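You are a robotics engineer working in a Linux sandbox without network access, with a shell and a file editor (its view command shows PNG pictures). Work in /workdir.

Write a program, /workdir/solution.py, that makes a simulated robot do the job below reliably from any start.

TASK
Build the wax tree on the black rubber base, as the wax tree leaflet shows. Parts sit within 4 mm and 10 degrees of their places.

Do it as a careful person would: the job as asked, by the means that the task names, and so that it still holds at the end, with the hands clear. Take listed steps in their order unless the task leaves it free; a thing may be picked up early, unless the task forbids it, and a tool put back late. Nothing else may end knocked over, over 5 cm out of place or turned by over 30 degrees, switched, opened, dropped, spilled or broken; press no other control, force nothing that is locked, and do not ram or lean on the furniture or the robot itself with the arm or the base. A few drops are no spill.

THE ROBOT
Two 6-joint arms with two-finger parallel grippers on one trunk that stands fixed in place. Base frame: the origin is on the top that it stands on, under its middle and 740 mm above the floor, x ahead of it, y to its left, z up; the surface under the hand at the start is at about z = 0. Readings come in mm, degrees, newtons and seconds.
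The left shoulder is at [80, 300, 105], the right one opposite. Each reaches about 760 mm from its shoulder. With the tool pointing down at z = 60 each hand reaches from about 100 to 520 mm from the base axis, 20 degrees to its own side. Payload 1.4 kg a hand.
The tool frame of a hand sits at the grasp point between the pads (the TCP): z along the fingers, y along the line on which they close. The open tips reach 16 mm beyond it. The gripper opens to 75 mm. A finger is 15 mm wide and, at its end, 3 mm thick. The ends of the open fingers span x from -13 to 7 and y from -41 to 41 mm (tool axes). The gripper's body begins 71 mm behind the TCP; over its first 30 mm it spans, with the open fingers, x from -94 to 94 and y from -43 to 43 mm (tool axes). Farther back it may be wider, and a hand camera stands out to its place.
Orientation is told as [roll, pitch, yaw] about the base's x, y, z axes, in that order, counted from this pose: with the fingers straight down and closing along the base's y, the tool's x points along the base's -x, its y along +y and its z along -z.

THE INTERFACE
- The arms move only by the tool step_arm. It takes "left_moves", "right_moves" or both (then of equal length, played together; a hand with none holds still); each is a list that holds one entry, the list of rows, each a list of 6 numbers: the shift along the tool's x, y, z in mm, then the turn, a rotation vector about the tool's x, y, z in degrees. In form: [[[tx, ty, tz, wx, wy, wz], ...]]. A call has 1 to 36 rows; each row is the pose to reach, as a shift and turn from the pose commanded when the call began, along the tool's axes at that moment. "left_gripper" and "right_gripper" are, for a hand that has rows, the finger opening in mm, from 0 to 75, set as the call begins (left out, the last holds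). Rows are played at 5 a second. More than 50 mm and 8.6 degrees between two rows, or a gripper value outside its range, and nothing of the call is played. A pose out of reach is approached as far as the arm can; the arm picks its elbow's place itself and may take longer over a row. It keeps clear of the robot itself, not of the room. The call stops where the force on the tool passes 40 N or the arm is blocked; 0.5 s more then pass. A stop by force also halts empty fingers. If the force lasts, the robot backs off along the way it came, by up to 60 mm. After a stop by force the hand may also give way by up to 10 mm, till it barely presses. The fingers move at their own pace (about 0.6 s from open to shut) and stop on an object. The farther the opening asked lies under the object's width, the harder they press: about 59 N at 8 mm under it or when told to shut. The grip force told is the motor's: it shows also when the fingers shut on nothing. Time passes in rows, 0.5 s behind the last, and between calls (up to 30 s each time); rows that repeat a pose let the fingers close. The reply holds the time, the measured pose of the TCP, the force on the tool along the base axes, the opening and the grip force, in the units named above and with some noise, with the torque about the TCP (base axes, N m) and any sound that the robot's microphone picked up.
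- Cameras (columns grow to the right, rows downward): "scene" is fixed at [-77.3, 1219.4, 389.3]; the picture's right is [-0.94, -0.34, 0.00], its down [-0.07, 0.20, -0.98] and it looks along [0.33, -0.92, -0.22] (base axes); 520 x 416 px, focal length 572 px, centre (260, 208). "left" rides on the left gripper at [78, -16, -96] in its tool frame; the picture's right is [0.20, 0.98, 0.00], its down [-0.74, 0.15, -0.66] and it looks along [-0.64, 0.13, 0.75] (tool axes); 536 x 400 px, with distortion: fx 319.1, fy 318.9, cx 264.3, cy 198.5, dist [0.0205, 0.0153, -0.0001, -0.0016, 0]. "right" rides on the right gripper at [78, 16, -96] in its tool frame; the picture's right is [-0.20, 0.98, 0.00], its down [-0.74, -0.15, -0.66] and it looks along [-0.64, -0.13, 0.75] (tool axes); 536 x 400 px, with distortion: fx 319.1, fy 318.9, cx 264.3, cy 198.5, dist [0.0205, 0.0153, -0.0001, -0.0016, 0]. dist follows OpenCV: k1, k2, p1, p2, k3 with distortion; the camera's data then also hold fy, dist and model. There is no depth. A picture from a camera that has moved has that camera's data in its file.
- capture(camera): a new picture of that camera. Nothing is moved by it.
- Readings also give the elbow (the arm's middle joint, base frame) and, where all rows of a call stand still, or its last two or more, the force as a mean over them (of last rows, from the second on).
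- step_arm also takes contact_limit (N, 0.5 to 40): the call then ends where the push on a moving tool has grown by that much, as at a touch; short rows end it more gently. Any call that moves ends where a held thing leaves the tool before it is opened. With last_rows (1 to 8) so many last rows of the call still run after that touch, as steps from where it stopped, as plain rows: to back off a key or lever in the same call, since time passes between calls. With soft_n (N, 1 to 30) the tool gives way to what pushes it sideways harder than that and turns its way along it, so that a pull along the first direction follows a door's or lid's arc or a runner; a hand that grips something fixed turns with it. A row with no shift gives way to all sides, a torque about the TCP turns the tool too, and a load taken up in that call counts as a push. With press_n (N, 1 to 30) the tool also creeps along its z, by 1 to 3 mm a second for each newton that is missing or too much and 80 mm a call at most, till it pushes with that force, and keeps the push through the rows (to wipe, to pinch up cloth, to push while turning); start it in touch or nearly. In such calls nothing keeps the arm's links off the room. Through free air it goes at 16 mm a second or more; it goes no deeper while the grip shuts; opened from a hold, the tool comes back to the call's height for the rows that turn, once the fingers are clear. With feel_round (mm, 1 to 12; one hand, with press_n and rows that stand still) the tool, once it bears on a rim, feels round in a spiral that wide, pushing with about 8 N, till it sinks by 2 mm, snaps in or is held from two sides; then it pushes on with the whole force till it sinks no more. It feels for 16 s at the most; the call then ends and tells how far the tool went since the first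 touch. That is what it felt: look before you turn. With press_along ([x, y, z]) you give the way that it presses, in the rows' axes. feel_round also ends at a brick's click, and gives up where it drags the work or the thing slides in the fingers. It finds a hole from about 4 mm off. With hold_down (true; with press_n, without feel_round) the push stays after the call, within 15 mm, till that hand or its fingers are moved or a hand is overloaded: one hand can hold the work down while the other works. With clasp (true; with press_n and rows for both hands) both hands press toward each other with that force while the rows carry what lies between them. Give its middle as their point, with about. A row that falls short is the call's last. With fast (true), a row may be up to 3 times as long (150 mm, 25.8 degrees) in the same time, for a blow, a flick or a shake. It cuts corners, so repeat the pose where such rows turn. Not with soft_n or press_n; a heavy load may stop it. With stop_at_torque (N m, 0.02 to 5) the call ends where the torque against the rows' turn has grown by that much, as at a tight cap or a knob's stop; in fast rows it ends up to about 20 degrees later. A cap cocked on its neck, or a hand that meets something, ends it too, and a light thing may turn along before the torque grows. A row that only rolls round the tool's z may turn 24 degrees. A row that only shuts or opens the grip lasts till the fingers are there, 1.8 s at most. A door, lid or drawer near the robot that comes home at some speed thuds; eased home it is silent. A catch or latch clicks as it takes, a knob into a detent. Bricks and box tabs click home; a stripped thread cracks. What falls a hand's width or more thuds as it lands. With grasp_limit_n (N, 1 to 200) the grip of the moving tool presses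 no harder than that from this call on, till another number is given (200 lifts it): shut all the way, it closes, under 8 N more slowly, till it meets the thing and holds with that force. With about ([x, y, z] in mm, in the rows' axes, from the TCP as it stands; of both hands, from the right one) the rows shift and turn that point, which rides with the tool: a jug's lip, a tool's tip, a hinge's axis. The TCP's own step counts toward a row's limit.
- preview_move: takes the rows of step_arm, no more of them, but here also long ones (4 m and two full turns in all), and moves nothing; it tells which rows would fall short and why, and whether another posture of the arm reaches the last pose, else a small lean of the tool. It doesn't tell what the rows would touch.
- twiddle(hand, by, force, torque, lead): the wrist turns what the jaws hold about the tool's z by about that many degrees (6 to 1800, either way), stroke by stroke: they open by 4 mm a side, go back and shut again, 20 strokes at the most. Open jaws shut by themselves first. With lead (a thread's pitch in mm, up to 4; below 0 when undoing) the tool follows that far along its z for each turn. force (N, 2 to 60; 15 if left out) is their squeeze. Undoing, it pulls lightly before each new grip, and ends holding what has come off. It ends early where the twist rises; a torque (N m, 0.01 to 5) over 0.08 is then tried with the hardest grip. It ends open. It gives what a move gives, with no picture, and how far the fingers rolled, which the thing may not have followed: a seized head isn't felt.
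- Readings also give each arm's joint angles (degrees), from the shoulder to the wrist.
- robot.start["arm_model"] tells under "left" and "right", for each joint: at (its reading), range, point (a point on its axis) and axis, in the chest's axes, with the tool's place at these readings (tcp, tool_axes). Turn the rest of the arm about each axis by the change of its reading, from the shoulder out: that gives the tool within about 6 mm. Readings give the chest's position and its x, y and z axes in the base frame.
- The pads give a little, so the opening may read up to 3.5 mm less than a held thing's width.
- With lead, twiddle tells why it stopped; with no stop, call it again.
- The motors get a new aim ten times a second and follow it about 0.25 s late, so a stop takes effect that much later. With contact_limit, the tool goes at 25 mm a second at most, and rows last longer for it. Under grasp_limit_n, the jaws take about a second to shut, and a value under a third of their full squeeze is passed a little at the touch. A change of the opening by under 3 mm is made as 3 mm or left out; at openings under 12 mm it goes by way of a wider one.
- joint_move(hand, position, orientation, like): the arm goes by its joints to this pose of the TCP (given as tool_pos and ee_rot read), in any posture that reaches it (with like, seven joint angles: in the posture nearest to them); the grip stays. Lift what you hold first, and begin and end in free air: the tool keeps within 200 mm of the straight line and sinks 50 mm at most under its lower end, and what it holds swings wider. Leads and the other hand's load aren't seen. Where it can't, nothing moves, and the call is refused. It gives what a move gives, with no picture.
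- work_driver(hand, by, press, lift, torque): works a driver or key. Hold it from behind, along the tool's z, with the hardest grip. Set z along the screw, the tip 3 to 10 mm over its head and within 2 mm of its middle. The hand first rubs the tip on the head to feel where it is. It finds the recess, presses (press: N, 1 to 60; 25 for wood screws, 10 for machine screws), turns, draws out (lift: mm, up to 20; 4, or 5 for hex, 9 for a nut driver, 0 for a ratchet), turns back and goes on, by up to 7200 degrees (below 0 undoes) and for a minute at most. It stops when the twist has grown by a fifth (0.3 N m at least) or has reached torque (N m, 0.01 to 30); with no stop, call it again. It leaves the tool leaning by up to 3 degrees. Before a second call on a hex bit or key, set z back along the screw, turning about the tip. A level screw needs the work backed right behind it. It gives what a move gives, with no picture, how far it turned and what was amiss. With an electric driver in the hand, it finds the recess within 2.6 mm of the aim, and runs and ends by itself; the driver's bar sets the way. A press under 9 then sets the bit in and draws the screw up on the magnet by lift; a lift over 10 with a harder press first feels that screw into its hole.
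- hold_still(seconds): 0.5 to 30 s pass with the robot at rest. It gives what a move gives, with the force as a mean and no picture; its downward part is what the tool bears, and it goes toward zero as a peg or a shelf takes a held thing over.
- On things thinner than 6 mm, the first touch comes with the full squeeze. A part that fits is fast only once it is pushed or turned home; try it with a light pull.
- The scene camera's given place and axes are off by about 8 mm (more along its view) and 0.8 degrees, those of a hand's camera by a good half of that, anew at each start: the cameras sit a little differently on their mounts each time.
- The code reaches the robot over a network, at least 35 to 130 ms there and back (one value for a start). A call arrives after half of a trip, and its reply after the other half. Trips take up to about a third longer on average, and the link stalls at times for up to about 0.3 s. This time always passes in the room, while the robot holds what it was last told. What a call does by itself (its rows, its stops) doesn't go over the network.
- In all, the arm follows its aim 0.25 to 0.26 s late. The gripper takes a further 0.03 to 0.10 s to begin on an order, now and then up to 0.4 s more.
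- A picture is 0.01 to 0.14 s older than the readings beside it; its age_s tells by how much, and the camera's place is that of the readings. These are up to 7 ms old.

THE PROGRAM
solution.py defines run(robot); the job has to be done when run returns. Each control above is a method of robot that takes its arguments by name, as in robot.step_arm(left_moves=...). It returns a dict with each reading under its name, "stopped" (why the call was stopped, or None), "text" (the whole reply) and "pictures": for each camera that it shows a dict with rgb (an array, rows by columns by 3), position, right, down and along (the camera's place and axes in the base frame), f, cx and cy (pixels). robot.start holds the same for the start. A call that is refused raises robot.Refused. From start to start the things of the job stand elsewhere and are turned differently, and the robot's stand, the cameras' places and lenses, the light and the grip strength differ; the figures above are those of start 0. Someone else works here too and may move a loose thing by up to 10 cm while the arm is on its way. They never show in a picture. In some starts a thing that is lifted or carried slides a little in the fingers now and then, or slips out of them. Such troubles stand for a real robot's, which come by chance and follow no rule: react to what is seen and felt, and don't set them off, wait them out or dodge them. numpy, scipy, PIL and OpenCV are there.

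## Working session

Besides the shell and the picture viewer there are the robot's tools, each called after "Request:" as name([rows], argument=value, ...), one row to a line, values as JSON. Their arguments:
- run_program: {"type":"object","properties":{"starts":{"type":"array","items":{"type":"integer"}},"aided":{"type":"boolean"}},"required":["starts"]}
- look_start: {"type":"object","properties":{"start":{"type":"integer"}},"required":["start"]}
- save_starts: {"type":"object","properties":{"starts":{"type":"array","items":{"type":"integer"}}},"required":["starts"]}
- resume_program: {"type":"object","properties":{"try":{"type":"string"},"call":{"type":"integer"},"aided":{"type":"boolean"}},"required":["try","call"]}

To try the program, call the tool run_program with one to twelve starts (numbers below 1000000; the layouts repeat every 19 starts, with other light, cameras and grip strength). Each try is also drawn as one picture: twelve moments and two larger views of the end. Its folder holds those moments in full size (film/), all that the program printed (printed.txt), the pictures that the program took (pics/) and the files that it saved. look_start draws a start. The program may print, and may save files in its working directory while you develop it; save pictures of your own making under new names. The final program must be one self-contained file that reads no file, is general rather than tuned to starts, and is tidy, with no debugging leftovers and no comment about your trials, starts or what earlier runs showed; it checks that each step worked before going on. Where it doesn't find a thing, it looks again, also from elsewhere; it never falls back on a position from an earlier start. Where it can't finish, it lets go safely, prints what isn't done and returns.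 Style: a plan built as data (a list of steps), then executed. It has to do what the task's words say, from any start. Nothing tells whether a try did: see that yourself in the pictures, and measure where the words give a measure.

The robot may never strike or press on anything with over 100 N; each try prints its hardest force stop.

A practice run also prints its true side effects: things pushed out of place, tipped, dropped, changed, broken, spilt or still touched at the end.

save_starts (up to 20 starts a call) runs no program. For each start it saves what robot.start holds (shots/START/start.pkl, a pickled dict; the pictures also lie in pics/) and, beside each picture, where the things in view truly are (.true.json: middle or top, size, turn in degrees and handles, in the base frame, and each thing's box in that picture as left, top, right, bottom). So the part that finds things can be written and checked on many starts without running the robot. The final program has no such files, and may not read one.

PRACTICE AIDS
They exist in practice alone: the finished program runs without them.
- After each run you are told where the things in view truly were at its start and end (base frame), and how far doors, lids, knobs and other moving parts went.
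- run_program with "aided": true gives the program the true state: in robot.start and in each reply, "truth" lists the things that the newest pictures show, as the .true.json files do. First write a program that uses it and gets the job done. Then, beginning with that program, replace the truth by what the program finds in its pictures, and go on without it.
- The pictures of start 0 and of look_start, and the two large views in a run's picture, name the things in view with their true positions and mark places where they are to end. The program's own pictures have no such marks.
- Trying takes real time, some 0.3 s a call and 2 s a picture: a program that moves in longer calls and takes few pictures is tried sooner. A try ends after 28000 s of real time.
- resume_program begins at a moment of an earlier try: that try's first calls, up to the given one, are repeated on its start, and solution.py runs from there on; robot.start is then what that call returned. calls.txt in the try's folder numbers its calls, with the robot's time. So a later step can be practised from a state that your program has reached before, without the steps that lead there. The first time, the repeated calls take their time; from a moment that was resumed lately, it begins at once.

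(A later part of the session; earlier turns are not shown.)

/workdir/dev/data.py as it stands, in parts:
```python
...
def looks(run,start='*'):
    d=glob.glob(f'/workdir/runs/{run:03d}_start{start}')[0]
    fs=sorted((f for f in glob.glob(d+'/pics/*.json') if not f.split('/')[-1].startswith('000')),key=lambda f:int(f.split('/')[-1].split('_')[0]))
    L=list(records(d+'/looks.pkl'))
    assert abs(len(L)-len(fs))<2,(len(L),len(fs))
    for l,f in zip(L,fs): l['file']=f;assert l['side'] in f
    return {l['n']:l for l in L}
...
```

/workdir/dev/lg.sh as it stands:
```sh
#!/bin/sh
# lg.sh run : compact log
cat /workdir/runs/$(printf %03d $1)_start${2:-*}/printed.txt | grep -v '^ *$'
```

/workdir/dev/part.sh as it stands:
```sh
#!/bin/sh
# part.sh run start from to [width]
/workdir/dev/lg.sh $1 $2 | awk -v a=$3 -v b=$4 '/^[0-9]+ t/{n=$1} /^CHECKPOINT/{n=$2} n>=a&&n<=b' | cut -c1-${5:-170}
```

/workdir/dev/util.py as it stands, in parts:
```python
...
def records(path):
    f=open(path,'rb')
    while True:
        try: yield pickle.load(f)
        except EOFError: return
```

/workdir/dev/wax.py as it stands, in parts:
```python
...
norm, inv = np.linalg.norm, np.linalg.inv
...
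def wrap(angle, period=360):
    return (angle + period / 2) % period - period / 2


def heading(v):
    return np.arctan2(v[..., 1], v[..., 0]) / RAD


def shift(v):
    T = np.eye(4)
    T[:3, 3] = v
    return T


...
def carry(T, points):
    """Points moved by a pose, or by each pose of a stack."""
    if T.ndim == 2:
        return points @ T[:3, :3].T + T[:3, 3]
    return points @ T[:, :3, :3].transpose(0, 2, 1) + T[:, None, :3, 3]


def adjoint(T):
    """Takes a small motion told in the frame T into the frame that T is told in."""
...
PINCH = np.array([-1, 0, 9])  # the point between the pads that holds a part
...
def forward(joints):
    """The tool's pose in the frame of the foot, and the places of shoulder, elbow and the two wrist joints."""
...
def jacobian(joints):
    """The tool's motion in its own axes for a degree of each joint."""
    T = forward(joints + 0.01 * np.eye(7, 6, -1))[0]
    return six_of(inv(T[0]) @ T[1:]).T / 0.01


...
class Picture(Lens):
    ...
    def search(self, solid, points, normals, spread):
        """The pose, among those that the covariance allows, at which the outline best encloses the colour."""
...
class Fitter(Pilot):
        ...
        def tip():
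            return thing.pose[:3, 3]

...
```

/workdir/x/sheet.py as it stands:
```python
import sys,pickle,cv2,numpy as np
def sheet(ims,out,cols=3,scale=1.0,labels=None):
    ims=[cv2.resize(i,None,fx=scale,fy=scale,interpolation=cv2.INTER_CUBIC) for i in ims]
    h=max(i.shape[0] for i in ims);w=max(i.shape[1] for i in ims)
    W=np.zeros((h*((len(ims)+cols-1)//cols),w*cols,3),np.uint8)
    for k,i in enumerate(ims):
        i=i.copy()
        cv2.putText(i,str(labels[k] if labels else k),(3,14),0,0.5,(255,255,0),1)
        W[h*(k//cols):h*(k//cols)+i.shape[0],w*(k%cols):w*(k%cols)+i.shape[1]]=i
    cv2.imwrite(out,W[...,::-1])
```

```bash
cd /workdir/dev; python3 rel.py v 21; python3 rel.py x 20; python3 rel.py x 19;python3 rel.py x 18
```

```text
10 132 ri r 6  3 1 [-0.4  0.6  1.6  0.9  1.9  2.1] [1.4 4.6 1.4]
10 167 ri r 6  8 3 [-0.   0.1  4.3  0.8  0.7  2.3] [-0.1  0.3  3.3]
10 218 ri r 6  9 1 [-0.2  0.   4.6 -0.7  2.   1. ] [-1.8  6.6  1. ]
10 270 ri r 6  6 2 [ 0.2 -0.7  3.4 -1.8 -0.5 -1.6] [-0.2  0.8 -2.4]
10 311 ri r 6  7 2 [-0.3 -0.3  2.9 -1.3  0.9 -0.5] [ 0.  -6.6 -1. ]
10 402 cr r 6  9 2 [-0.4  0.1  2.1 -1.4  2.6  3.4] [ 0.2 -0.1  3.7]
10 469 cr r 6  7 1 [-0.2 -0.4  3.1  2.4  1.8 -1.9] [3.1 6.4 0.6]
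10 516 cr r 6  3 2 [-0.2  0.1  5.4 -1.3  0.8 -0.3] [-3.6  6.  -2.3]
10 553 cr r 6  5 1 [-0.2 -0.1  0.9 -0.6  1.8 -2.8] [ 2.7  6.7 -2.6]
10 596 cr r 6  5 2 [-0.   0.3  6.2 -0.   1.4  1.1] [-0.9  3.2  1.8]
10 638 cr l 6  13 1 [ 0.2 -0.2  6.4  1.6  1.8 -1.6] [4.8 2.9 0.5]
10 742 dr l 6  5 1 [-0.6  0.3  4.8 -1.7 -0.7 -1.8] [-0.8 -2.   1.8]
10 783 dr r 6  11 1 [ 0.2  0.   6.1 -0.3 -1.2  1.4] [1.2 4.1 1.8]
10 842 dr r 6  6 1 [ 0.6 -0.3 -0.4  0.8  2.4  0.2] [1.4 4.1 0.5]
10 896 dr l 6  15 1 [-0.3 -0.1  5.  -0.3 -0.1  1.2] [-0.1 -0.4  4.3]
10 1007 dr l 17  22 5 [ 0.1 -0.3  5.7 -1.2  2.   3.4] [4.4 2.7 4.7]
12 131 ri r 6  4 1 [-0.5  0.3  5.3  0.1  1.9  1.8] [ 2.1 -0.1  1.1]
12 168 ri r 6  4 1 [ 0.2 -0.3  4.8 -1.4 -0.2  0.8] [-0.1  0.1  0.7]
12 207 ri r 6  3 1 [ 0.3  0.2  4.2  0.2 -1.5  0.1] [-0.  -0.6 -1.6]
12 242 ri r 6  4 1 [ 0.1  0.6  5.8  1.1 -0.2 -1.4] [ 0.3 -0.2 -3.1]
12 279 ri r 6  5 1 [ 0.2  0.3  4.2  1.  -1.9 -1.5] [ 1.3  4.1 -2.3]
12 359 cr r 6  6 1 [-0.2  0.1  5.2 -0.2  1.8  2.2] [-0.1  0.3  1.5]
12 403 cr r 6  3 1 [ 0.   0.   4.6 -1.2 -1.3  1.1] [0.2 0.4 0.9]
12 440 cr r 6  3 1 [-0.1  0.1  5.  -0.9 -2.1 -1.4] [-3.2 -2.5 -2.2]
12 480 cr r 6  5 1 [-0.5 -0.1  4.4  1.1 -0.2 -0.4] [ 4.8 -0.5  0.7]
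12 521 cr r 6  4 1 [ 0.1  0.2  3.7 -0.8  1.8  1.9] [-0.1 -0.7  2.1]
12 612 dr r 6  12 1 [ 0.8  0.1  3.3 -0.   1.9  0.1] [ 1.5  3.3 -0. ]
12 668 dr l 6  9 2 [-0.4  0.4  4.6 -1.3 -0.7  1.2] [-2.6 -4.6  0.8]
12 717 dr l 6  4 1 [-0.2  0.3  3.  -1.3 -1.9 -0.2] [ 0.  -0.1  3. ]
12 756 dr l 6  5 1 [-0.3 -0.3  5.   1.9 -1.1  0.9] [ 2.2 -5.1  0.1]
12 796 dr l 6  4 1 [-0.6 -0.3  4.6  1.6 -3.2  2.4] [ 3.5 -5.1 -0.2]
12 836 dr l 17  4 1 [-0.2  0.7  2.7 -0.7 -2.2  1.7] [-3.9 -3.7  3.6]
15 185 ri l 6  3 1 [ 0.6 -0.1  4.8 -0.6 -2.4 -0.7] [ 0.  -1.9 -0.3]
15 222 ri r 6  6 2 [-0.1  0.2  6.2  0.5 -0.6 -0.1] [-0.  -1.2 -1. ]
15 265 ri r 6  7 1 [-0.3  0.1  3.9 -0.1  1.9  0.9] [-0.1  0.9  0.3]
15 311 ri r 6  6 2 [ 0.1 -0.   0.3 -1.2 -0.9  1.8] [ 0.2 -0.3  1. ]
15 356 ri r 6  6 2 [-0.  -0.2  5.5 -1.7 -0.9  0.6] [0.2 0.4 0.7]
15 401 ri r 6  6 1 [-0.6  0.2  5.8 -0.3  2.7  0. ] [1.3 8.5 0.1]
15 484 cr l 6  9 1 [ 0.4 -0.1  4.  -0.5 -1.8 -0.4] [ 2.5 -2.1  0.5]
15 536 cr r 6  3 1 [-0.   0.1  6.2  1.2  0.3  2.1] [ 0.2 -0.7  2.4]
15 570 cr r 6  6 2 [ 0.1  0.   6.5 -0.1  1.1  2.6] [ 0.3 -0.8  2.6]
15 618 cr r 6  5 1 [-0.1  0.   4.2 -1.7  1.5  1.7] [-0.1 -0.2  1.6]
15 657 cr r 6  8 1 [-0.4  0.2  5.2 -0.1  2.7  0.7] [ 0.2 -0.1  1.9]
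15 757 dr l 6  13 2 [-1.   0.2  5.2 -1.5 -0.5 -2.5] [-0.1 -3.4  0.6]
15 819 dr l 6  18 1 [ 0.3  0.2  3.   0.2 -1.4  2.8] [ 1.2 -3.8  4.8]
15 890 dr r 6  5 1 [ 0.2 -0.3  3.3  2.1  1.7 -1.6] [1.2 5.6 0.7]
15 932 dr r 6  4 1 [ 0.4  0.3  5.8 -2.3 -0.   1.6] [-4.7  1.2  2.6]
15 973 dr r 6  4 1 [ 0.2 -0.1  5.2 -0.6  1.3  0.8] [-2.7  5.9  2.4]
16 151 ri l 6  3 1 [ 0.5  0.2  5.1  1.  -2.6  0.2] [-0.2 -0.8  0.6]
16 190 ri l 6  7 1 [-0.  -0.5  5.7 -1.1 -0.1  2.7] [-0.6  1.3  4. ]
16 241 ri l 6  6 1 [ 0.6 -0.   5.  -0.2 -1.9 -0.3] [-1.  -1.3  0.3]
16 288 ri l 6  4 1 [ 0.5 -0.4  4.  -1.6 -1.5  2.4] [ 0.1 -0.4  3.3]
16 330 ri l 6  4 1 [ 0.   0.4  5.9  1.3 -0.2 -1.8] [-0.3 -1.1 -1. ]
16 414 cr l 23  4 1 [-0.1  0.3  4.9  2.   1.1  1. ] [ 0.6 -0.4  1.3]
16 457 cr l 23  4 1 [-0.1  0.4  3.5  2.2 -1.6 -2.8] [ 5.3 -2.6 -2.3]
16 500 cr r 6  6 2 [-0.1  0.3  3.5  1.5  1.2 -1. ] [-0.5  7.5 -1. ]
16 545 cr l 6  4 1 [-0.7  0.1  4.1  2.2 -2.1  1.9] [0.1 0.1 0.6]
16 588 cr l 6  4 1 [ 0.3 -0.1  5.   0.9 -2.4  1. ] [-0.3 -0.1  1.3]
16 630 cr l 6  4 1 [ 0.7  0.1  4.6  2.8  1.4 -0.4] [-0.9  6.2  0.1]
16 688 cr l 6  6 2 [-1.2 -0.4  4.1 -4.   4.3  3.7] [ 0.3  0.1 -1.6]
16 735 cr l 6  4 1 [-0.1  0.2  4.7  1.1 -2.4 -0.1] [-2.6 -2.8  0.4]
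16 844 dr l 17  3 1 [ 0.  -0.3  6.2  2.2 -0.4 -0.6] [ 6.6 -0.8  0.2]
16 876 dr l 6  3 1 [-0.1  0.2  4.2 -3.2  1.5 -0.6] [-5.1 -3.7 -2.6]
16 910 dr l 6  4 1 [-0.5  0.   5.8  0.9 -1.5  2.1] [ 1.5 -5.6  4.3]
16 946 dr l 6  5 1 [-0.3  0.3  5.  -1.8 -1.3  0. ] [-3.3 -1.7  0.4]
16 992 dr l 6  6 1 [-0.5 -0.1  4.8  1.2 -2.3 -0.8] [-0.4 -4.6  0.1]
16 1037 dr l 17  3 1 [-0.2 -0.3  5.7  0.4  0.1 -1.8] [-4.8  0.2 -2.3]
16 1077 dr l 17  5 1 [-0.2  0.1  4.3 -2.7  0.2  0.3] [-5.   0.3 -2.3]
16 1117 dr l 6  5 1 [-0.5 -0.2  4.5  0.6 -3.   0.9] [ 1.7 -4.1  3. ]
16 1156 dr l 17  3 1 [-0.2  0.4  4.4 -2.2 -2.5  1.2] [-4.8 -4.4  3.7]
17 160 ri r 6  5 1 [-0.4  0.3  4.3  0.2  1.9  0.1] [-1.7 -5.5  0. ]
17 200 ri r 6  5 1 [-0.6 -0.1  3.  -0.   2.7  0.8] [0.2 1.  0.8]
17 241 ri r 6  4 1 [0.3 0.5 4.2 0.7 0.8 2.7] [0.3 0.3 2.4]
17 279 ri r 6  7 1 [-0.4 -0.6  4.8 -2.  -0.2 -0.9] [ 0.   0.5 -1. ]
17 325 ri r 6  4 1 [-0.8 -0.2  4.3 -0.9  1.9 -0.2] [ 0.3  1.2 -0.7]
17 410 cr r 6  4 2 [-0.2  0.2  4.   0.1  3.6  1.3] [-3.7 -2.5  1.5]
17 448 cr r 6  3 1 [-0.1  0.2  6.2 -1.8  0.6  0.9] [-5.2  4.7  1.7]
17 485 cr r 6  6 2 [-0.1  0.2  4.2  2.1  1.  -0.5] [ 0.2 -0.3 -0.4]
17 528 cr r 6  5 1 [-0.5 -0.1  4.2 -1.   2.6  0.4] [0.4 0.3 0.5]
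17 570 cr r 6  5 1 [-0.1  0.1  4.7  0.2  2.8 -0.9] [0.6 5.6 0. ]
17 650 dr l 6  3 1 [-0.1  0.3  4.4  0.7 -1.3 -2. ] [-1.6 -5.4 -2.8]
17 685 dr l 6  7 1 [-0.5 -0.1  5.5 -1.3 -0.2 -0.3] [-0.3  1.4  3.8]
17 728 dr l 6  7 1 [-0.5  0.3  4.4 -0.3  2.5  0.9] [-0.1  1.7  2.7]
17 798 dr l 6  5 1 [ 0.  -0.1  4.2  1.7 -1.6 -0.5] [-0.4  0.4  0.3]
17 840 dr r 6  7 1 [ 0.9  0.2  3.2 -1.5  1.9  3.2] [-2.5  4.5  2.9]
9 588 ri l 6  9 1 [-0.2 -0.6  4.9 -1.6 -0.5  1.5] [ 0.1 -0.9  1.9]
9 643 ri l 6  6 1 [ 0.6  0.2  5.8  1.1 -0.9 -2.3] [-0.6 -0.9 -1.9]
9 690 ri l 6  5 1 [ 0.8 -0.6  4.4 -2.2 -1.1  2.7] [ 0.2 -1.   4.7]
9 735 ri l 6  9 1 [-0.2  0.5  3.6  1.5 -0.4 -3.3] [-0.  -0.2 -2.7]
9 788 ri l 6  4 1 [ 0.2 -0.1  6.2 -0.2 -1.6  0. ] [ 2.2 -7.8  2.1]
9 870 cr l 23  5 1 [-0.1 -0.1  4.3  2.2  1.3  0.9] [4.  3.2 1.3]
9 956 cr l 23  7 1 [ 0.  -0.5  5.1 -2.4  0.9 -1.8] [-0.9 -0.6 -1.7]
9 1005 cr l 6  6 1 [ 0.5  0.1  4.8  1.7 -2.9 -0.7] [-0.5 -0.8 -1.6]
9 1053 cr l 6  5 1 [-0.1 -0.   5.2  0.5 -1.2 -0.8] [-0.4  0.6  0.6]
 ri 31 leaning 0.23 yaw rms 2.0 max 4.7 before yaw rms 1.6 nudges 5.5 sinks 1.23
 cr 33 leaning 0.42 yaw rms 1.6 max 3.7 before yaw rms 1.7 nudges 5.3 sinks 1.24
 dr 30 leaning 0.77 yaw rms 2.6 max 4.8 before yaw rms 1.6 nudges 6.9 sinks 1.20
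A ri 9 leaning 0.67 yaw rms 2.2 max 3.6 before yaw rms 1.4 nudges 6.4 sinks 1.00
A cr 8 leaning 0.50 yaw rms 1.3 max 2.2 before yaw rms 1.0 nudges 6.1 sinks 1.38
A dr 9 leaning 0.89 yaw rms 2.8 max 6.9 before yaw rms 1.0 nudges 8.3 sinks 1.11
B ri 8 leaning 0.38 yaw rms 1.5 max 2.5 before yaw rms 1.2 nudges 5.6 sinks 1.12
B cr 7 leaning 0.14 yaw rms 1.6 max 2.8 before yaw rms 1.1 nudges 5.3 sinks 1.00
B dr 4 leaning 1.00 yaw rms 1.6 max 2.4 before yaw rms 1.0 nudges 5.2 sinks 1.25
C ri 8 leaning 0.38 yaw rms 3.4 max 7.3 before yaw rms 2.9 nudges 7.8 sinks 2.12
C cr 5 leaning 0.40 yaw rms 2.7 max 4.2 before yaw rms 1.4 nudges 6.0 sinks 2.00
C dr 7 leaning 0.71 yaw rms 1.2 max 2.3 before yaw rms 1.6 nudges 6.0 sinks 2.00
 ri 33 leaning 0.42 yaw rms 2.7 max 5.5 before yaw rms 2.3 nudges 3.3 sinks 1.18
 cr 24 leaning 0.33 yaw rms 2.1 max 5.1 before yaw rms 1.5 nudges 3.8 sinks 1.38
 dr 24 leaning 0.71 yaw rms 3.5 max 9.8 before yaw rms 1.8 nudges 3.2 sinks 1.12
 ri 20 leaning 0.55 yaw rms 2.2 max 4.3 before yaw rms 1.9 nudges 3.2 sinks 1.20
 cr 20 leaning 0.45 yaw rms 2.0 max 5.3 before yaw rms 1.5 nudges 3.2 sinks 1.20
 dr 13 leaning 0.92 yaw rms 2.6 max 5.2 before yaw rms 1.7 nudges 3.1 sinks 1.08
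```

```bash
cd /workdir; f(){ dev/part.sh $1 $2 $3 $4 150 | sed 's/ sd .*//' | grep -v ' look ' ; echo ----; }; f 21 15 336 352; f 21 15 856 876; f 21 16 516 532; f 20 13 236 252; f 21 10 926 960
```

```text
      in seat [-0.1   0.03 11.61 -0.68  0.07 -0.66]
      in seat [-0.15  0.05 11.6  -0.75  0.09 -0.83]
      error [ 1.29  0.76  0.24  0.02 -0.88  0.49]
      nudge [ 0.   0.   0.   0.   0.  -0.3] got [ 0.02 -0.01  0.   -0.   -0.02 -0.48]
      in seat [-0.14  0.5  11.61 -0.53  0.2  -0.36]
      in seat [-0.16  0.5  11.59 -0.55  0.19 -0.41]
      error [-0.51  1.19  0.25 -0.01 -0.72  0.24]
      nudge [0.   0.   0.   0.   0.   0.21] got [ 0.04  0.   -0.   -0.01  0.    0.08]
      in seat [-0.15  0.45 11.6  -0.55  0.29 -0.49]
      in seat [-0.17  0.46 11.61 -0.57  0.31 -0.54]
      nudge [0.   1.03 0.   0.   0.   0.  ] got [ 0.04  0.95  0.02 -0.01 -0.1   0.01]
      SINK 6.8 [ 0.04  0.95  0.02 -0.01 -0.1   0.01] F [-1.1 -0.5 -0.1]
      in seat [ 0.15 -0.37  7.35  4.13 -0.86  0.42]
      in seat [ 0.05 -0.33  7.33  3.99 -1.22  0.56]
      nudge [0.   0.38 0.   0.   0.   0.  ] got [ 0.02  0.7   0.02 -0.09 -0.11 -0.01]
      SINK 2.5 [ 0.02  0.7   0.02 -0.09 -0.11 -0.01] F [0.3 0.8 0. ]
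      in seat [-0.17 -0.04  0.16 -1.07 -0.67  1.96]
      in seat [ 0.05 -0.01  0.28 -1.17 -0.92  1.79]
      grip (np.float64(11.1),) 10.9 0.0
      grip (np.float64(19.8),) 19.9 0.1
      in seat [-0.04 -0.22 -0.96 -0.09 -0.25  1.05]
----
      in seat [-2.37 -0.36 49.07  0.04 -0.61 -0.31]
      glide right [ 38. -55. 125.  56.   0.   0.] err [ 0.12  0.16 -0.26 -0.71 -0.4   0.78] [ 198. -189.  221.] F [-0.5 -0.2 -0.8]
      in seat [-2.35 -0.36 49.01 -0.04 -0.74 -0.54]
      in seat [-0.63 -0.13 50.24 -0.31  0.72 -0.12]
      glide left [-54.  32.  51.  69.  -5.   5.] err [-0.05  0.5   0.01 -0.04  0.24  0.1 ] [326. -76. 176.] F [ 0.4 -0.9 -0.8]
      in seat [-0.96 -0.29 11.01 -0.23 -0.44 -0.3 ]
      in seat [-0.93 -0.29 11.02 -0.25 -0.42 -0.32]
      error [-3.28  3.06  0.67 -0.61 -0.17  0.19]
      nudge [ 0.    0.    0.    0.22  0.   -0.23] got [ 0.02  0.04  0.4   0.47  0.04 -0.39]
      in seat [ 2.5   0.11  8.72  2.24 -1.41 -0.03]
      in seat [ 2.63  0.15  8.75  2.19 -1.41 -0.15]
      error [ 6.14 -9.17  1.98 -0.17 -2.06  0.04]
      nudge [ 0.    0.   -0.74  0.    0.    0.  ] got [-0.06 -0.02  0.17 -0.2   0.01 -0.02]
      in seat [ 2.01  0.18  7.86  2.59 -1.89  0.47]
      in seat [ 1.95  0.19  7.84  2.57 -1.99  0.51]
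      error [ 5.45 -7.76  2.6  -0.35 -2.47 -0.36]
      nudge [ 0.    0.   -0.65  0.    0.    0.  ] got [ 0.    0.02 -0.18 -0.1  -0.01 -0.  ]
      in seat [ 0.29  0.41  8.47  0.45 -1.16  1.43]
      in seat [ 0.31  0.43  8.46  0.36 -1.11  1.44]
      error [ 2.31 -0.61  2.26 -0.66 -0.65 -0.85]
      nudge [ 0.   -0.47  0.    0.    0.    0.47] got [-0.03 -0.08 -0.17  0.03 -0.01  0.53]
      in seat [-0.06 -0.12 10.01  0.03 -0.93  0.99]
      in seat [-0.07 -0.11  9.98 -0.02 -0.94  1.  ]
      error [-0.6   0.02  1.32 -0.8  -0.42 -0.59]
      nudge [ 0.   -0.28  0.    0.    0.   -0.11] got [-0.01 -0.03 -0.72  0.08  0.01 -0.21]
      in seat [-2.03 -0.24 14.17 -0.07 -0.2   1.22]
----
      in seat [ 1.61  0.75 55.81  4.31 -4.08  0.3 ]
      glide left [ 23. -29. 117.  79. -38.  69.] err [-0.13 -0.27  0.17 -0.23  0.01 -0.08] [250. 299. 181.] F [-0.3  0.7  0.8]
      in seat [ 1.71  0.76 55.78  4.33 -3.85  0.32]
      in seat [ 1.03  0.77 56.1   4.41 -3.84  0.26]
      glide right [ 61.  48.  39.  70. -22.  46.] err [-0.1   0.07 -0.8   0.4   0.17 -0.29] [346. 150. 134.] F [0.2 1.8 0.8]
      in seat [ 1.66  0.1  18.11  1.69 -1.33  0.17]
      in seat [ 1.33  0.13 18.24  1.63 -1.47  0.19]
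      error [-4.29  0.04 -3.79 -0.75  0.35 -0.11]
      nudge [0.   0.63 0.   0.13 0.28 0.  ] got [-0.04  1.02  0.41  0.3   0.36 -0.07]
      in seat [-0.91 -0.37  7.36 -2.87  0.33  0.97]
      in seat [-0.9  -0.36  7.34 -2.85  0.31  1.08]
      error [ 4.53  4.69  3.06  2.11  0.41 -0.66]
      nudge [ 0.   -0.49  0.    0.   -0.63  2.51] got [-0.09 -0.33  0.    0.03 -0.61  2.48]
      in seat [ 0.73 -0.39  9.7   1.76 -0.39 -1.02]
      in seat [ 0.79 -0.4   9.7   1.79 -0.38 -0.86]
      error [-2.5   2.7   1.57 -1.3  -0.11  0.51]
      nudge [ 0.   -0.3   0.   -0.    0.22  0.2 ] got [-0.04 -0.11 -0.04  0.05  0.24  0.23]
      in seat [ 0.29  0.45 10.45  2.17 -0.27 -0.97]
      in seat [ 0.31  0.45 10.46  2.17 -0.26 -0.92]
      error [ 0.19 -0.08  1.09 -1.49 -0.31  0.54]
      nudge [0.   0.63 0.   0.   0.   0.  ] got [ 0.04  0.12 -0.   -0.01 -0.02 -0.03]
      SINK 5.7 [ 0.04  0.12 -0.   -0.01 -0.02 -0.03] F [-1.6 -3.  -1.9]
----
      in seat [ 0.57  0.88 49.56  0.39  0.37  0.69]
      in seat [ 0.35  0.93 49.64  0.49  0.57  0.52]
      glide right [ 47.  36.  66.  54.  17. -27.] err [ 0.02  0.58  0.12 -0.   -0.08  0.04] [374.  75.  85.] F [1.8 0.9 0.7]
      in seat [-1.09  0.4   9.12  0.41  0.72 -0.11]
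      in seat [-1.01  0.41  9.03  0.43  0.9  -0.11]
      error [ 2.94  4.23  1.85  0.68 -0.53  0.06]
      nudge [ 0.   -0.32  0.   -0.28  0.    0.  ] got [ 0.05 -0.36 -0.   -0.88 -0.   -0.  ]
      in seat [ 2.93 -1.95 13.53 -0.24 -0.3  -0.1 ]
      in seat [ 2.84 -1.94 13.58 -0.21 -0.2  -0.13]
      error [-8.18 -7.45 -0.98  0.26 -0.16  0.08]
      nudge [ 0.   -0.25  0.66  0.    0.    0.25] got [-0.    0.02  1.19 -0.01 -0.02  0.27]
      in seat [-0.2   1.33  8.12 -3.72  1.21  2.37]
      in seat [-0.24  1.31  8.22 -3.64  1.38  2.61]
      error [ 5.17 -0.06  2.07  1.64  2.44 -1.59]
      nudge [ 0.   -0.4   0.    0.    0.   -1.16] got [-0.07 -0.39  0.07 -0.04  0.   -1.39]
      in seat [ 0.44 -0.92  9.43 -0.01  0.43  4.04]
      in seat [ 0.36 -0.91  9.54 -0.06  0.56  3.99]
      error [-3.06 -0.    1.53  0.47 -0.17 -2.34]
      nudge [ 0.   -0.29  0.    0.    0.    0.83] got [ 0.03  0.04 -0.17  0.01  0.03  1.1 ]
      in seat [ 0.96 -0.2  10.38  0.38  0.36  3.11]
----
      in seat [ 2.29 -0.06 16.71  0.25 -2.3  -0.09]
      in seat [ 2.29 -0.05 16.72  0.25 -2.29 -0.1 ]
      error [-8.12  7.98 -2.92  0.59  0.76  0.04]
      nudge [0.   0.   0.89 0.   0.   0.  ] got [-0.01 -0.08  0.41 -0.09  0.   -0.  ]
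      in seat [ 1.21 -0.06 15.29  0.28 -2.02 -0.15]
      in seat [ 1.21 -0.06 15.3   0.28 -2.02 -0.15]
      error [-4.51  4.33 -1.98  0.52  0.73  0.08]
      nudge [0.   0.   0.49 0.   0.   0.  ] got [ 0.01  0.14 -0.38  0.31  0.    0.  ]
      in seat [ 0.83 -0.07 15.66  0.34 -1.93 -0.27]
      in seat [ 0.82 -0.06 15.66  0.33 -1.92 -0.27]
      error [-3.69  3.43 -2.22  0.41  0.69  0.15]
      nudge [0.   0.19 0.39 0.   0.   0.  ] got [ 0.08  1.33 -0.36  0.25 -0.02  0.  ]
      in seat [ 1.28  0.02  7.08 -1.38 -1.03 -1.16]
      in seat [ 1.23  0.02  7.02 -1.31 -1.06 -1.24]
      error [-2.2   2.11  3.22  1.35 -0.07  0.74]
      nudge [ 0.   -0.65  0.    0.16  0.    0.  ] got [-0.01  0.23 -1.07  0.54 -0.01  0.03]
      in seat [ 1.58 -0.13  9.76 -0.63 -1.22 -1.27]
      in seat [ 1.6  -0.15  9.73 -0.57 -1.21 -1.29]
      error [-3.9   4.78  1.48  0.85  0.23  0.77]
      nudge [ 0.   -0.59  0.49  0.    0.    0.17] got [-0.05 -0.11  0.21 -0.09  0.03  0.08]
      in seat [ 1.58 -0.05  9.55 -0.34 -1.2  -1.32]
      in seat [ 1.58 -0.06  9.53 -0.31 -1.18 -1.35]
      error [-4.07  4.42  1.61  0.72  0.37  0.8 ]
      nudge [ 0.   -0.61  0.47  0.    0.    0.  ] got [ 0.04 -0.19  0.79 -0.22 -0.01  0.01]
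      in seat [ 0.25 -0.09  7.24 -0.21 -0.77 -1.37]
      in seat [ 0.24 -0.1   7.22 -0.19 -0.75 -1.39]
      error [0.59 0.03 3.1  0.58 0.37 0.82]
      nudge [ 0.   -0.61  0.    0.    0.    0.09] got [-0.04 -0.08 -0.07 -0.07  0.01 -0.01]
      in seat [ 0.75 -0.1   8.09 -0.12 -0.94 -1.42]
      in seat [ 0.74 -0.1   8.08 -0.11 -0.93 -1.44]
      error [-1.07  1.7   2.55  0.57  0.45  0.85]
      nudge [ 0.   -0.51  0.    0.1   0.    0.  ] got [-0.06 -0.19  0.16  0.04 -0.02  0.01]
      in seat [ 0.08 -0.09  8.89 -0.06 -0.95 -1.42]
      in seat [ 0.12 -0.08  8.88 -0.07 -0.93 -1.4 ]
      error [ 0.41 -0.01  2.06  0.5   0.42  0.82]
      nudge [ 0.  -0.4  0.   0.   0.   0. ] got [ 0.01 -0.55  0.3   0.03 -0.    0.  ]
      in seat [-1.04  0.04 11.69 -0.11 -1.14 -1.03]
      in seat [-1.02  0.05 11.68 -0.1  -1.14 -1.  ]
      error [ 2.45 -3.11  0.32  0.45  0.32  0.59]
      nudge [ 0.    0.    0.   -0.21  0.   -0.16] got [-0.    0.12 -0.19 -0.09 -0.01 -0.2 ]
      in seat [-0.07 -0.06 11.93 -0.19 -1.29 -0.72]
      in seat [-0.05 -0.05 11.93 -0.19 -1.28 -0.7 ]
      nudge [0.   0.88 0.   0.   0.   0.  ] got [-0.09  0.6   0.4   0.1   0.01  0.07]
      SINK 7.1 [-0.09  0.6   0.4   0.1   0.01  0.07] F [-2.5  1.5 -1.6]
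      in seat [-0.23 -0.08  5.02 -0.32 -0.15  1.17]
      in seat [-0.26 -0.1   5.02 -0.31 -0.07  1.18]
      grip (np.float64(8.5),) 8.6 0.1
      grip (np.float64(17.2),) 17.6 0.1
----
```

```bash
cd /workdir/dev; cat > nz.py <<'E'
from util import *
import glob
R=[];S=[];G=[]
for r in sys.argv[1:]:
  for d in sorted(glob.glob(f'/workdir/runs/{int(r):03d}_start*')):
    for m in records(d+'/moves.pkl'):
        if not m['held']: continue
        want=m['rows'][-1]-m['q0'];got=m['q1']-m['q0']
        T=forward(m['rows'][-1])[0];tip=carry(T,PINCH)-25*Z
        J=(adjoint(shift(-tip)@T)@jacobian(m['rows'][-1]))[:3]
        e=J@(got-want);sl=J[:2,1]/J[2,1];lat=norm(e[:2]-sl*e[2]);row=(m['q1'][2],norm(tip[:2]),e[2],lat,(J@want)[2],norm(sl),np.abs(want[1:3]).max())
        if m['tag']=='nudge': (S if np.count_nonzero(want)==1 and want[1]>0 and row[4]<-4 else R).append(row)
        if m['tag']=='glide' and -50<row[4]<-25: G.append(row)
for nm,A in ('nudge',R),('sink',S),('glide',G):
    A=np.array(A);print(nm)
    for lo,hi in (25,45),(45,60),(60,75),(75,90),(90,110),(110,170):
        B=A[(A[:,0]>=lo)&(A[:,0]<hi)]
        if len(B): print(' elbow',lo,hi,len(B),'reach %.0f'%B[:,1].mean(),'dz 1,5,50,95%',np.percentile(B[:,2],[1,5,50,95]),'lat 50,90,98',np.percentile(B[:,3],[50,90,98]))
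A=np.array(S)
for lo,hi in (4,6),(6,7.5),(7.5,9),(9,30):
    B=A[(-A[:,4]>=lo)&(-A[:,4]<hi)];print(' sink',lo,hi,len(B),'dz 1,5,50,95%',np.percentile(B[:,2],[1,5,50,95]),'lat 50,90,98',np.percentile(B[:,3],[50,90,98]))
E
python3 nz.py 20 21
```

```text
nudge
 elbow 25 45 57 reach 490 dz 1,5,50,95% [-5.79 -4.46 -0.26  3.41] lat 50,90,98 [0.62 1.83 2.99]
 elbow 45 60 55 reach 483 dz 1,5,50,95% [-5.59 -3.35 -0.31  1.72] lat 50,90,98 [0.68 2.18 2.67]
 elbow 60 75 195 reach 445 dz 1,5,50,95% [-4.71 -1.95 -0.01  2.74] lat 50,90,98 [0.48 1.66 2.54]
 elbow 75 90 216 reach 410 dz 1,5,50,95% [-2.45 -1.54  0.02 10.12] lat 50,90,98 [0.53 1.29 2.79]
 elbow 90 110 185 reach 361 dz 1,5,50,95% [-2.68 -1.74 -0.05  1.48] lat 50,90,98 [0.41 1.06 2.23]
 elbow 110 170 54 reach 293 dz 1,5,50,95% [-2.54 -1.28 -0.01  0.88] lat 50,90,98 [0.37 1.04 2.23]
sink
 elbow 25 45 10 reach 501 dz 1,5,50,95% [-1.5  -1.43  0.65  4.45] lat 50,90,98 [0.67 1.95 2.64]
 elbow 45 60 14 reach 477 dz 1,5,50,95% [-4.22 -3.91 -0.08  3.69] lat 50,90,98 [0.51 1.11 1.51]
 elbow 60 75 72 reach 441 dz 1,5,50,95% [-3.54 -2.09  0.44  5.01] lat 50,90,98 [0.32 0.75 1.48]
 elbow 75 90 76 reach 399 dz 1,5,50,95% [-2.86 -1.91  0.5   2.29] lat 50,90,98 [0.3  0.58 0.86]
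 elbow 90 110 67 reach 358 dz 1,5,50,95% [-1.77 -1.27  0.07  2.07] lat 50,90,98 [0.27 0.64 0.77]
 elbow 110 170 19 reach 293 dz 1,5,50,95% [-1.57 -0.73  0.16  1.56] lat 50,90,98 [0.24 0.48 0.73]
glide
 elbow 25 45 14 reach 491 dz 1,5,50,95% [-5.96 -5.63 -1.82  4.41] lat 50,90,98 [1.9  3.5  6.61]
 elbow 45 60 22 reach 454 dz 1,5,50,95% [-5.54 -4.67 -2.29  1.69] lat 50,90,98 [1.24 2.   2.51]
 elbow 60 75 61 reach 440 dz 1,5,50,95% [-7.44 -5.17 -2.33  0.39] lat 50,90,98 [1.18 2.26 3.96]
 elbow 75 90 75 reach 395 dz 1,5,50,95% [-5.42 -4.38 -1.59  0.5 ] lat 50,90,98 [1.11 2.18 3.02]
 elbow 90 110 75 reach 354 dz 1,5,50,95% [-3.56 -1.99 -0.41  1.06] lat 50,90,98 [1.06 1.86 3.27]
 elbow 110 170 27 reach 273 dz 1,5,50,95% [-1.84 -1.59 -0.32  0.57] lat 50,90,98 [1.14 2.19 3.02]
 sink 4 6 39 dz 1,5,50,95% [-2.14 -1.92  0.74  4.37] lat 50,90,98 [0.23 0.56 1.47]
 sink 6 7.5 129 dz 1,5,50,95% [-2.52 -1.71  0.23  3.77] lat 50,90,98 [0.29 0.76 1.07]
 sink 7.5 9 88 dz 1,5,50,95% [-3.88 -2.66  0.31  2.84] lat 50,90,98 [0.31 0.7  1.3 ]
 sink 9 30 2 dz 1,5,50,95% [-1.31 -1.24 -0.57  0.11] lat 50,90,98 [1.73 2.6  2.77]
```

```bash
cd /workdir/dev; cat > mv.py <<'E'
# loose things that changed place on the table by themselves
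from util import *
import glob
for d in sorted(sum([glob.glob(f'/workdir/runs/{int(r):03d}_start*') for r in sys.argv[1:]],[])):
    out=[]
    for l in open(d+'/printed.txt'):
        m=re.search(r'moved (\d+) (.*) \[(.*)\] \[(.*)\]',l)
        if m and norm(np.array(m[3].split(),float)-np.array(m[4].split(),float))>15: out.append(l.strip()[3:100])
        if 'LOST' in l:
            for x in re.findall(r"'(\w+\([^)]*e(\d+) m\d\))'",l.split('LOST')[1]):
                if int(x[1])>1: out.append(l.split(' look')[0]+' '+x[0])
    print(d.split('/')[-1],out[:4])
E
python3 mv.py 15 16 17 18 19 20 21
```

```text
015_start19 []
016_start19 []
017_start19 ['187 t250.5 crescent(301.3,-123.4,5.1 y84 l0.1 e7 m3)', '224 t293.9 crescent(347.1,-128.4,5.0 y84 l0.2 e14 m3)', '237 t309.9 drop(249.1,164.8,4.9 y93 l0.2 e9 m3)', '243 t313.4 drop(295.2,167.3,4.9 y93 l0.3 e9 m3)']
018_start1 []
018_start19 []
018_start2 []
018_start3 []
019_start0 []
019_start4 ['194 t300.4 crescent(441.5,-58.1,5.0 y1 l0.3 e2 m2)']
019_start5 ['170 t289.6 wheel(478.7,293.1,0.0 y4 l0.1 e5 m3)']
019_start6 []
019_start7 []
019_start8 []
020_start10 ['21 t36.3 star(280.5,-49.0,-0.0 y69 l0.0 e3 m2)', '23 t40.8 wheel(315.8,30.8,-0.0 y63 l0.1 e4 m2)', '128 t199.8 wheel(270.5,31.9,0.2 y63 l0.3 e4 m2)', '220 t339.6 wheel(392.7,-9.8,38.9 y-76 l2.5 e10 m3)']
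020_start11 []
020_start12 ['moved 619 rubber sprue base [343. -28.  13.] [288. -61.  13.]']
020_start13 ['680 t863.2 wheel(139.6,201.2,0.1 y61 l0.2 e5 m2)']
020_start14 []
020_start9 []
021_start10 ['39 t68.0 wheel(185.1,151.6,0.0 y1 l0.0 e3 m2)']
021_start12 ['566 t764.9 wheel(592.3,244.8,0.0 y20 l0.0 e5 m2)']
021_start15 []
021_start16 []
021_start17 []
021_start9 ['1149 t1413.6 crescent(215.2,468.6,-0.7 y158 l5.4 e14 m2)']
```

```bash
cd /workdir/dev; cat > ih.py <<'E'
from util import *
import glob
from collections import defaultdict
D=defaultdict(list)
for d in sorted(sum([glob.glob(f'/workdir/runs/{int(r):03d}_start*') for r in sys.argv[1:]],[])):
    M=list(records(d+'/moves.pkl'));L=list(records(d+'/looks.pkl'));ns=np.array([l['n'] for l in L])
    for a,b,c in zip(M,M[1:],M[2:]):
        if a['tag']!='grip' and b['tag']==c['tag']=='grip' and b['held'] in('ring','crescent','drop'):
            i=np.searchsorted(ns,b['n']+.5)-1;l=L[i];tool,op=l['tools'][b['side']=='right']
            if op>10: continue
            def near(l,p): 
                c=[l['cam']@P for n,P,_,_ in l['things'] if n==b['held']];return min(c,key=lambda P:norm(P[:3,3]-p))
            P=near(l,carry(l['cam']@tool,PINCH)-25*Z);H=inv(l['cam']@tool)@P
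            y=H[1,:3]*np.sign(H[1,1])  # tool y in part axes
            later=[wrap(heading(near(L[min(i+k,len(L)-1)],P[:3,3])[:3,0])-heading(P[:3,0]),180) for k in (2,4,25)]
            D[b['held'],b['side']].append((np.degrees(y[0]),np.degrees(y[2]),op,*later))
for k in sorted(D):
    A=np.array(D[k]);print(k,len(A),'yaw, roll, opening, dyaw+2,+4,+25: mean',A.mean(0),'sd',A.std(0),'corr %.2f'%np.corrcoef(A[:,0],A[:,5])[0,1],'rms if aligned %.1f'%np.sqrt(np.mean((A[:,0]+A[:,5])**2)),'rms now %.1f'%np.sqrt(np.mean(A[:,5]**2)))
E
python3 ih.py 20 21
```

```text
('crescent', 'left') 13 yaw, roll, opening, dyaw+2,+4,+25: mean [ 0.    0.03  5.57  0.51  0.55 -6.34] sd [ 1.78  0.96  0.13  2.69  2.69 22.95] corr 0.14 rms if aligned 24.1 rms now 23.8
('crescent', 'right') 24 yaw, roll, opening, dyaw+2,+4,+25: mean [ 0.05 -0.15  5.65  0.15  0.16  0.06] sd [0.62 0.42 0.09 0.88 0.94 1.01] corr -0.36 rms if aligned 1.0 rms now 1.0
('drop', 'left') 19 yaw, roll, opening, dyaw+2,+4,+25: mean [0.13 0.03 5.28 1.2  1.18 0.51] sd [0.9  0.39 0.09 2.37 1.83 1.93] corr -0.26 rms if aligned 2.0 rms now 2.0
('drop', 'right') 8 yaw, roll, opening, dyaw+2,+4,+25: mean [-1.42 -0.05  5.24  0.79  0.81  0.6 ] sd [0.79 0.35 0.12 1.   0.83 2.47] corr -0.01 rms if aligned 2.7 rms now 2.5
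('ring', 'left') 14 yaw, roll, opening, dyaw+2,+4,+25: mean [-0.39  0.43  7.66  0.54  0.6   0.14] sd [0.73 0.66 0.12 0.47 0.56 0.94] corr -0.66 rms if aligned 0.8 rms now 0.9
('ring', 'right') 25 yaw, roll, opening, dyaw+2,+4,+25: mean [ 0.57  0.72  7.71 -0.33 -0.43 -1.5 ] sd [0.73 0.84 0.17 0.76 0.57 4.26] corr 0.15 rms if aligned 4.5 rms now 4.5
```

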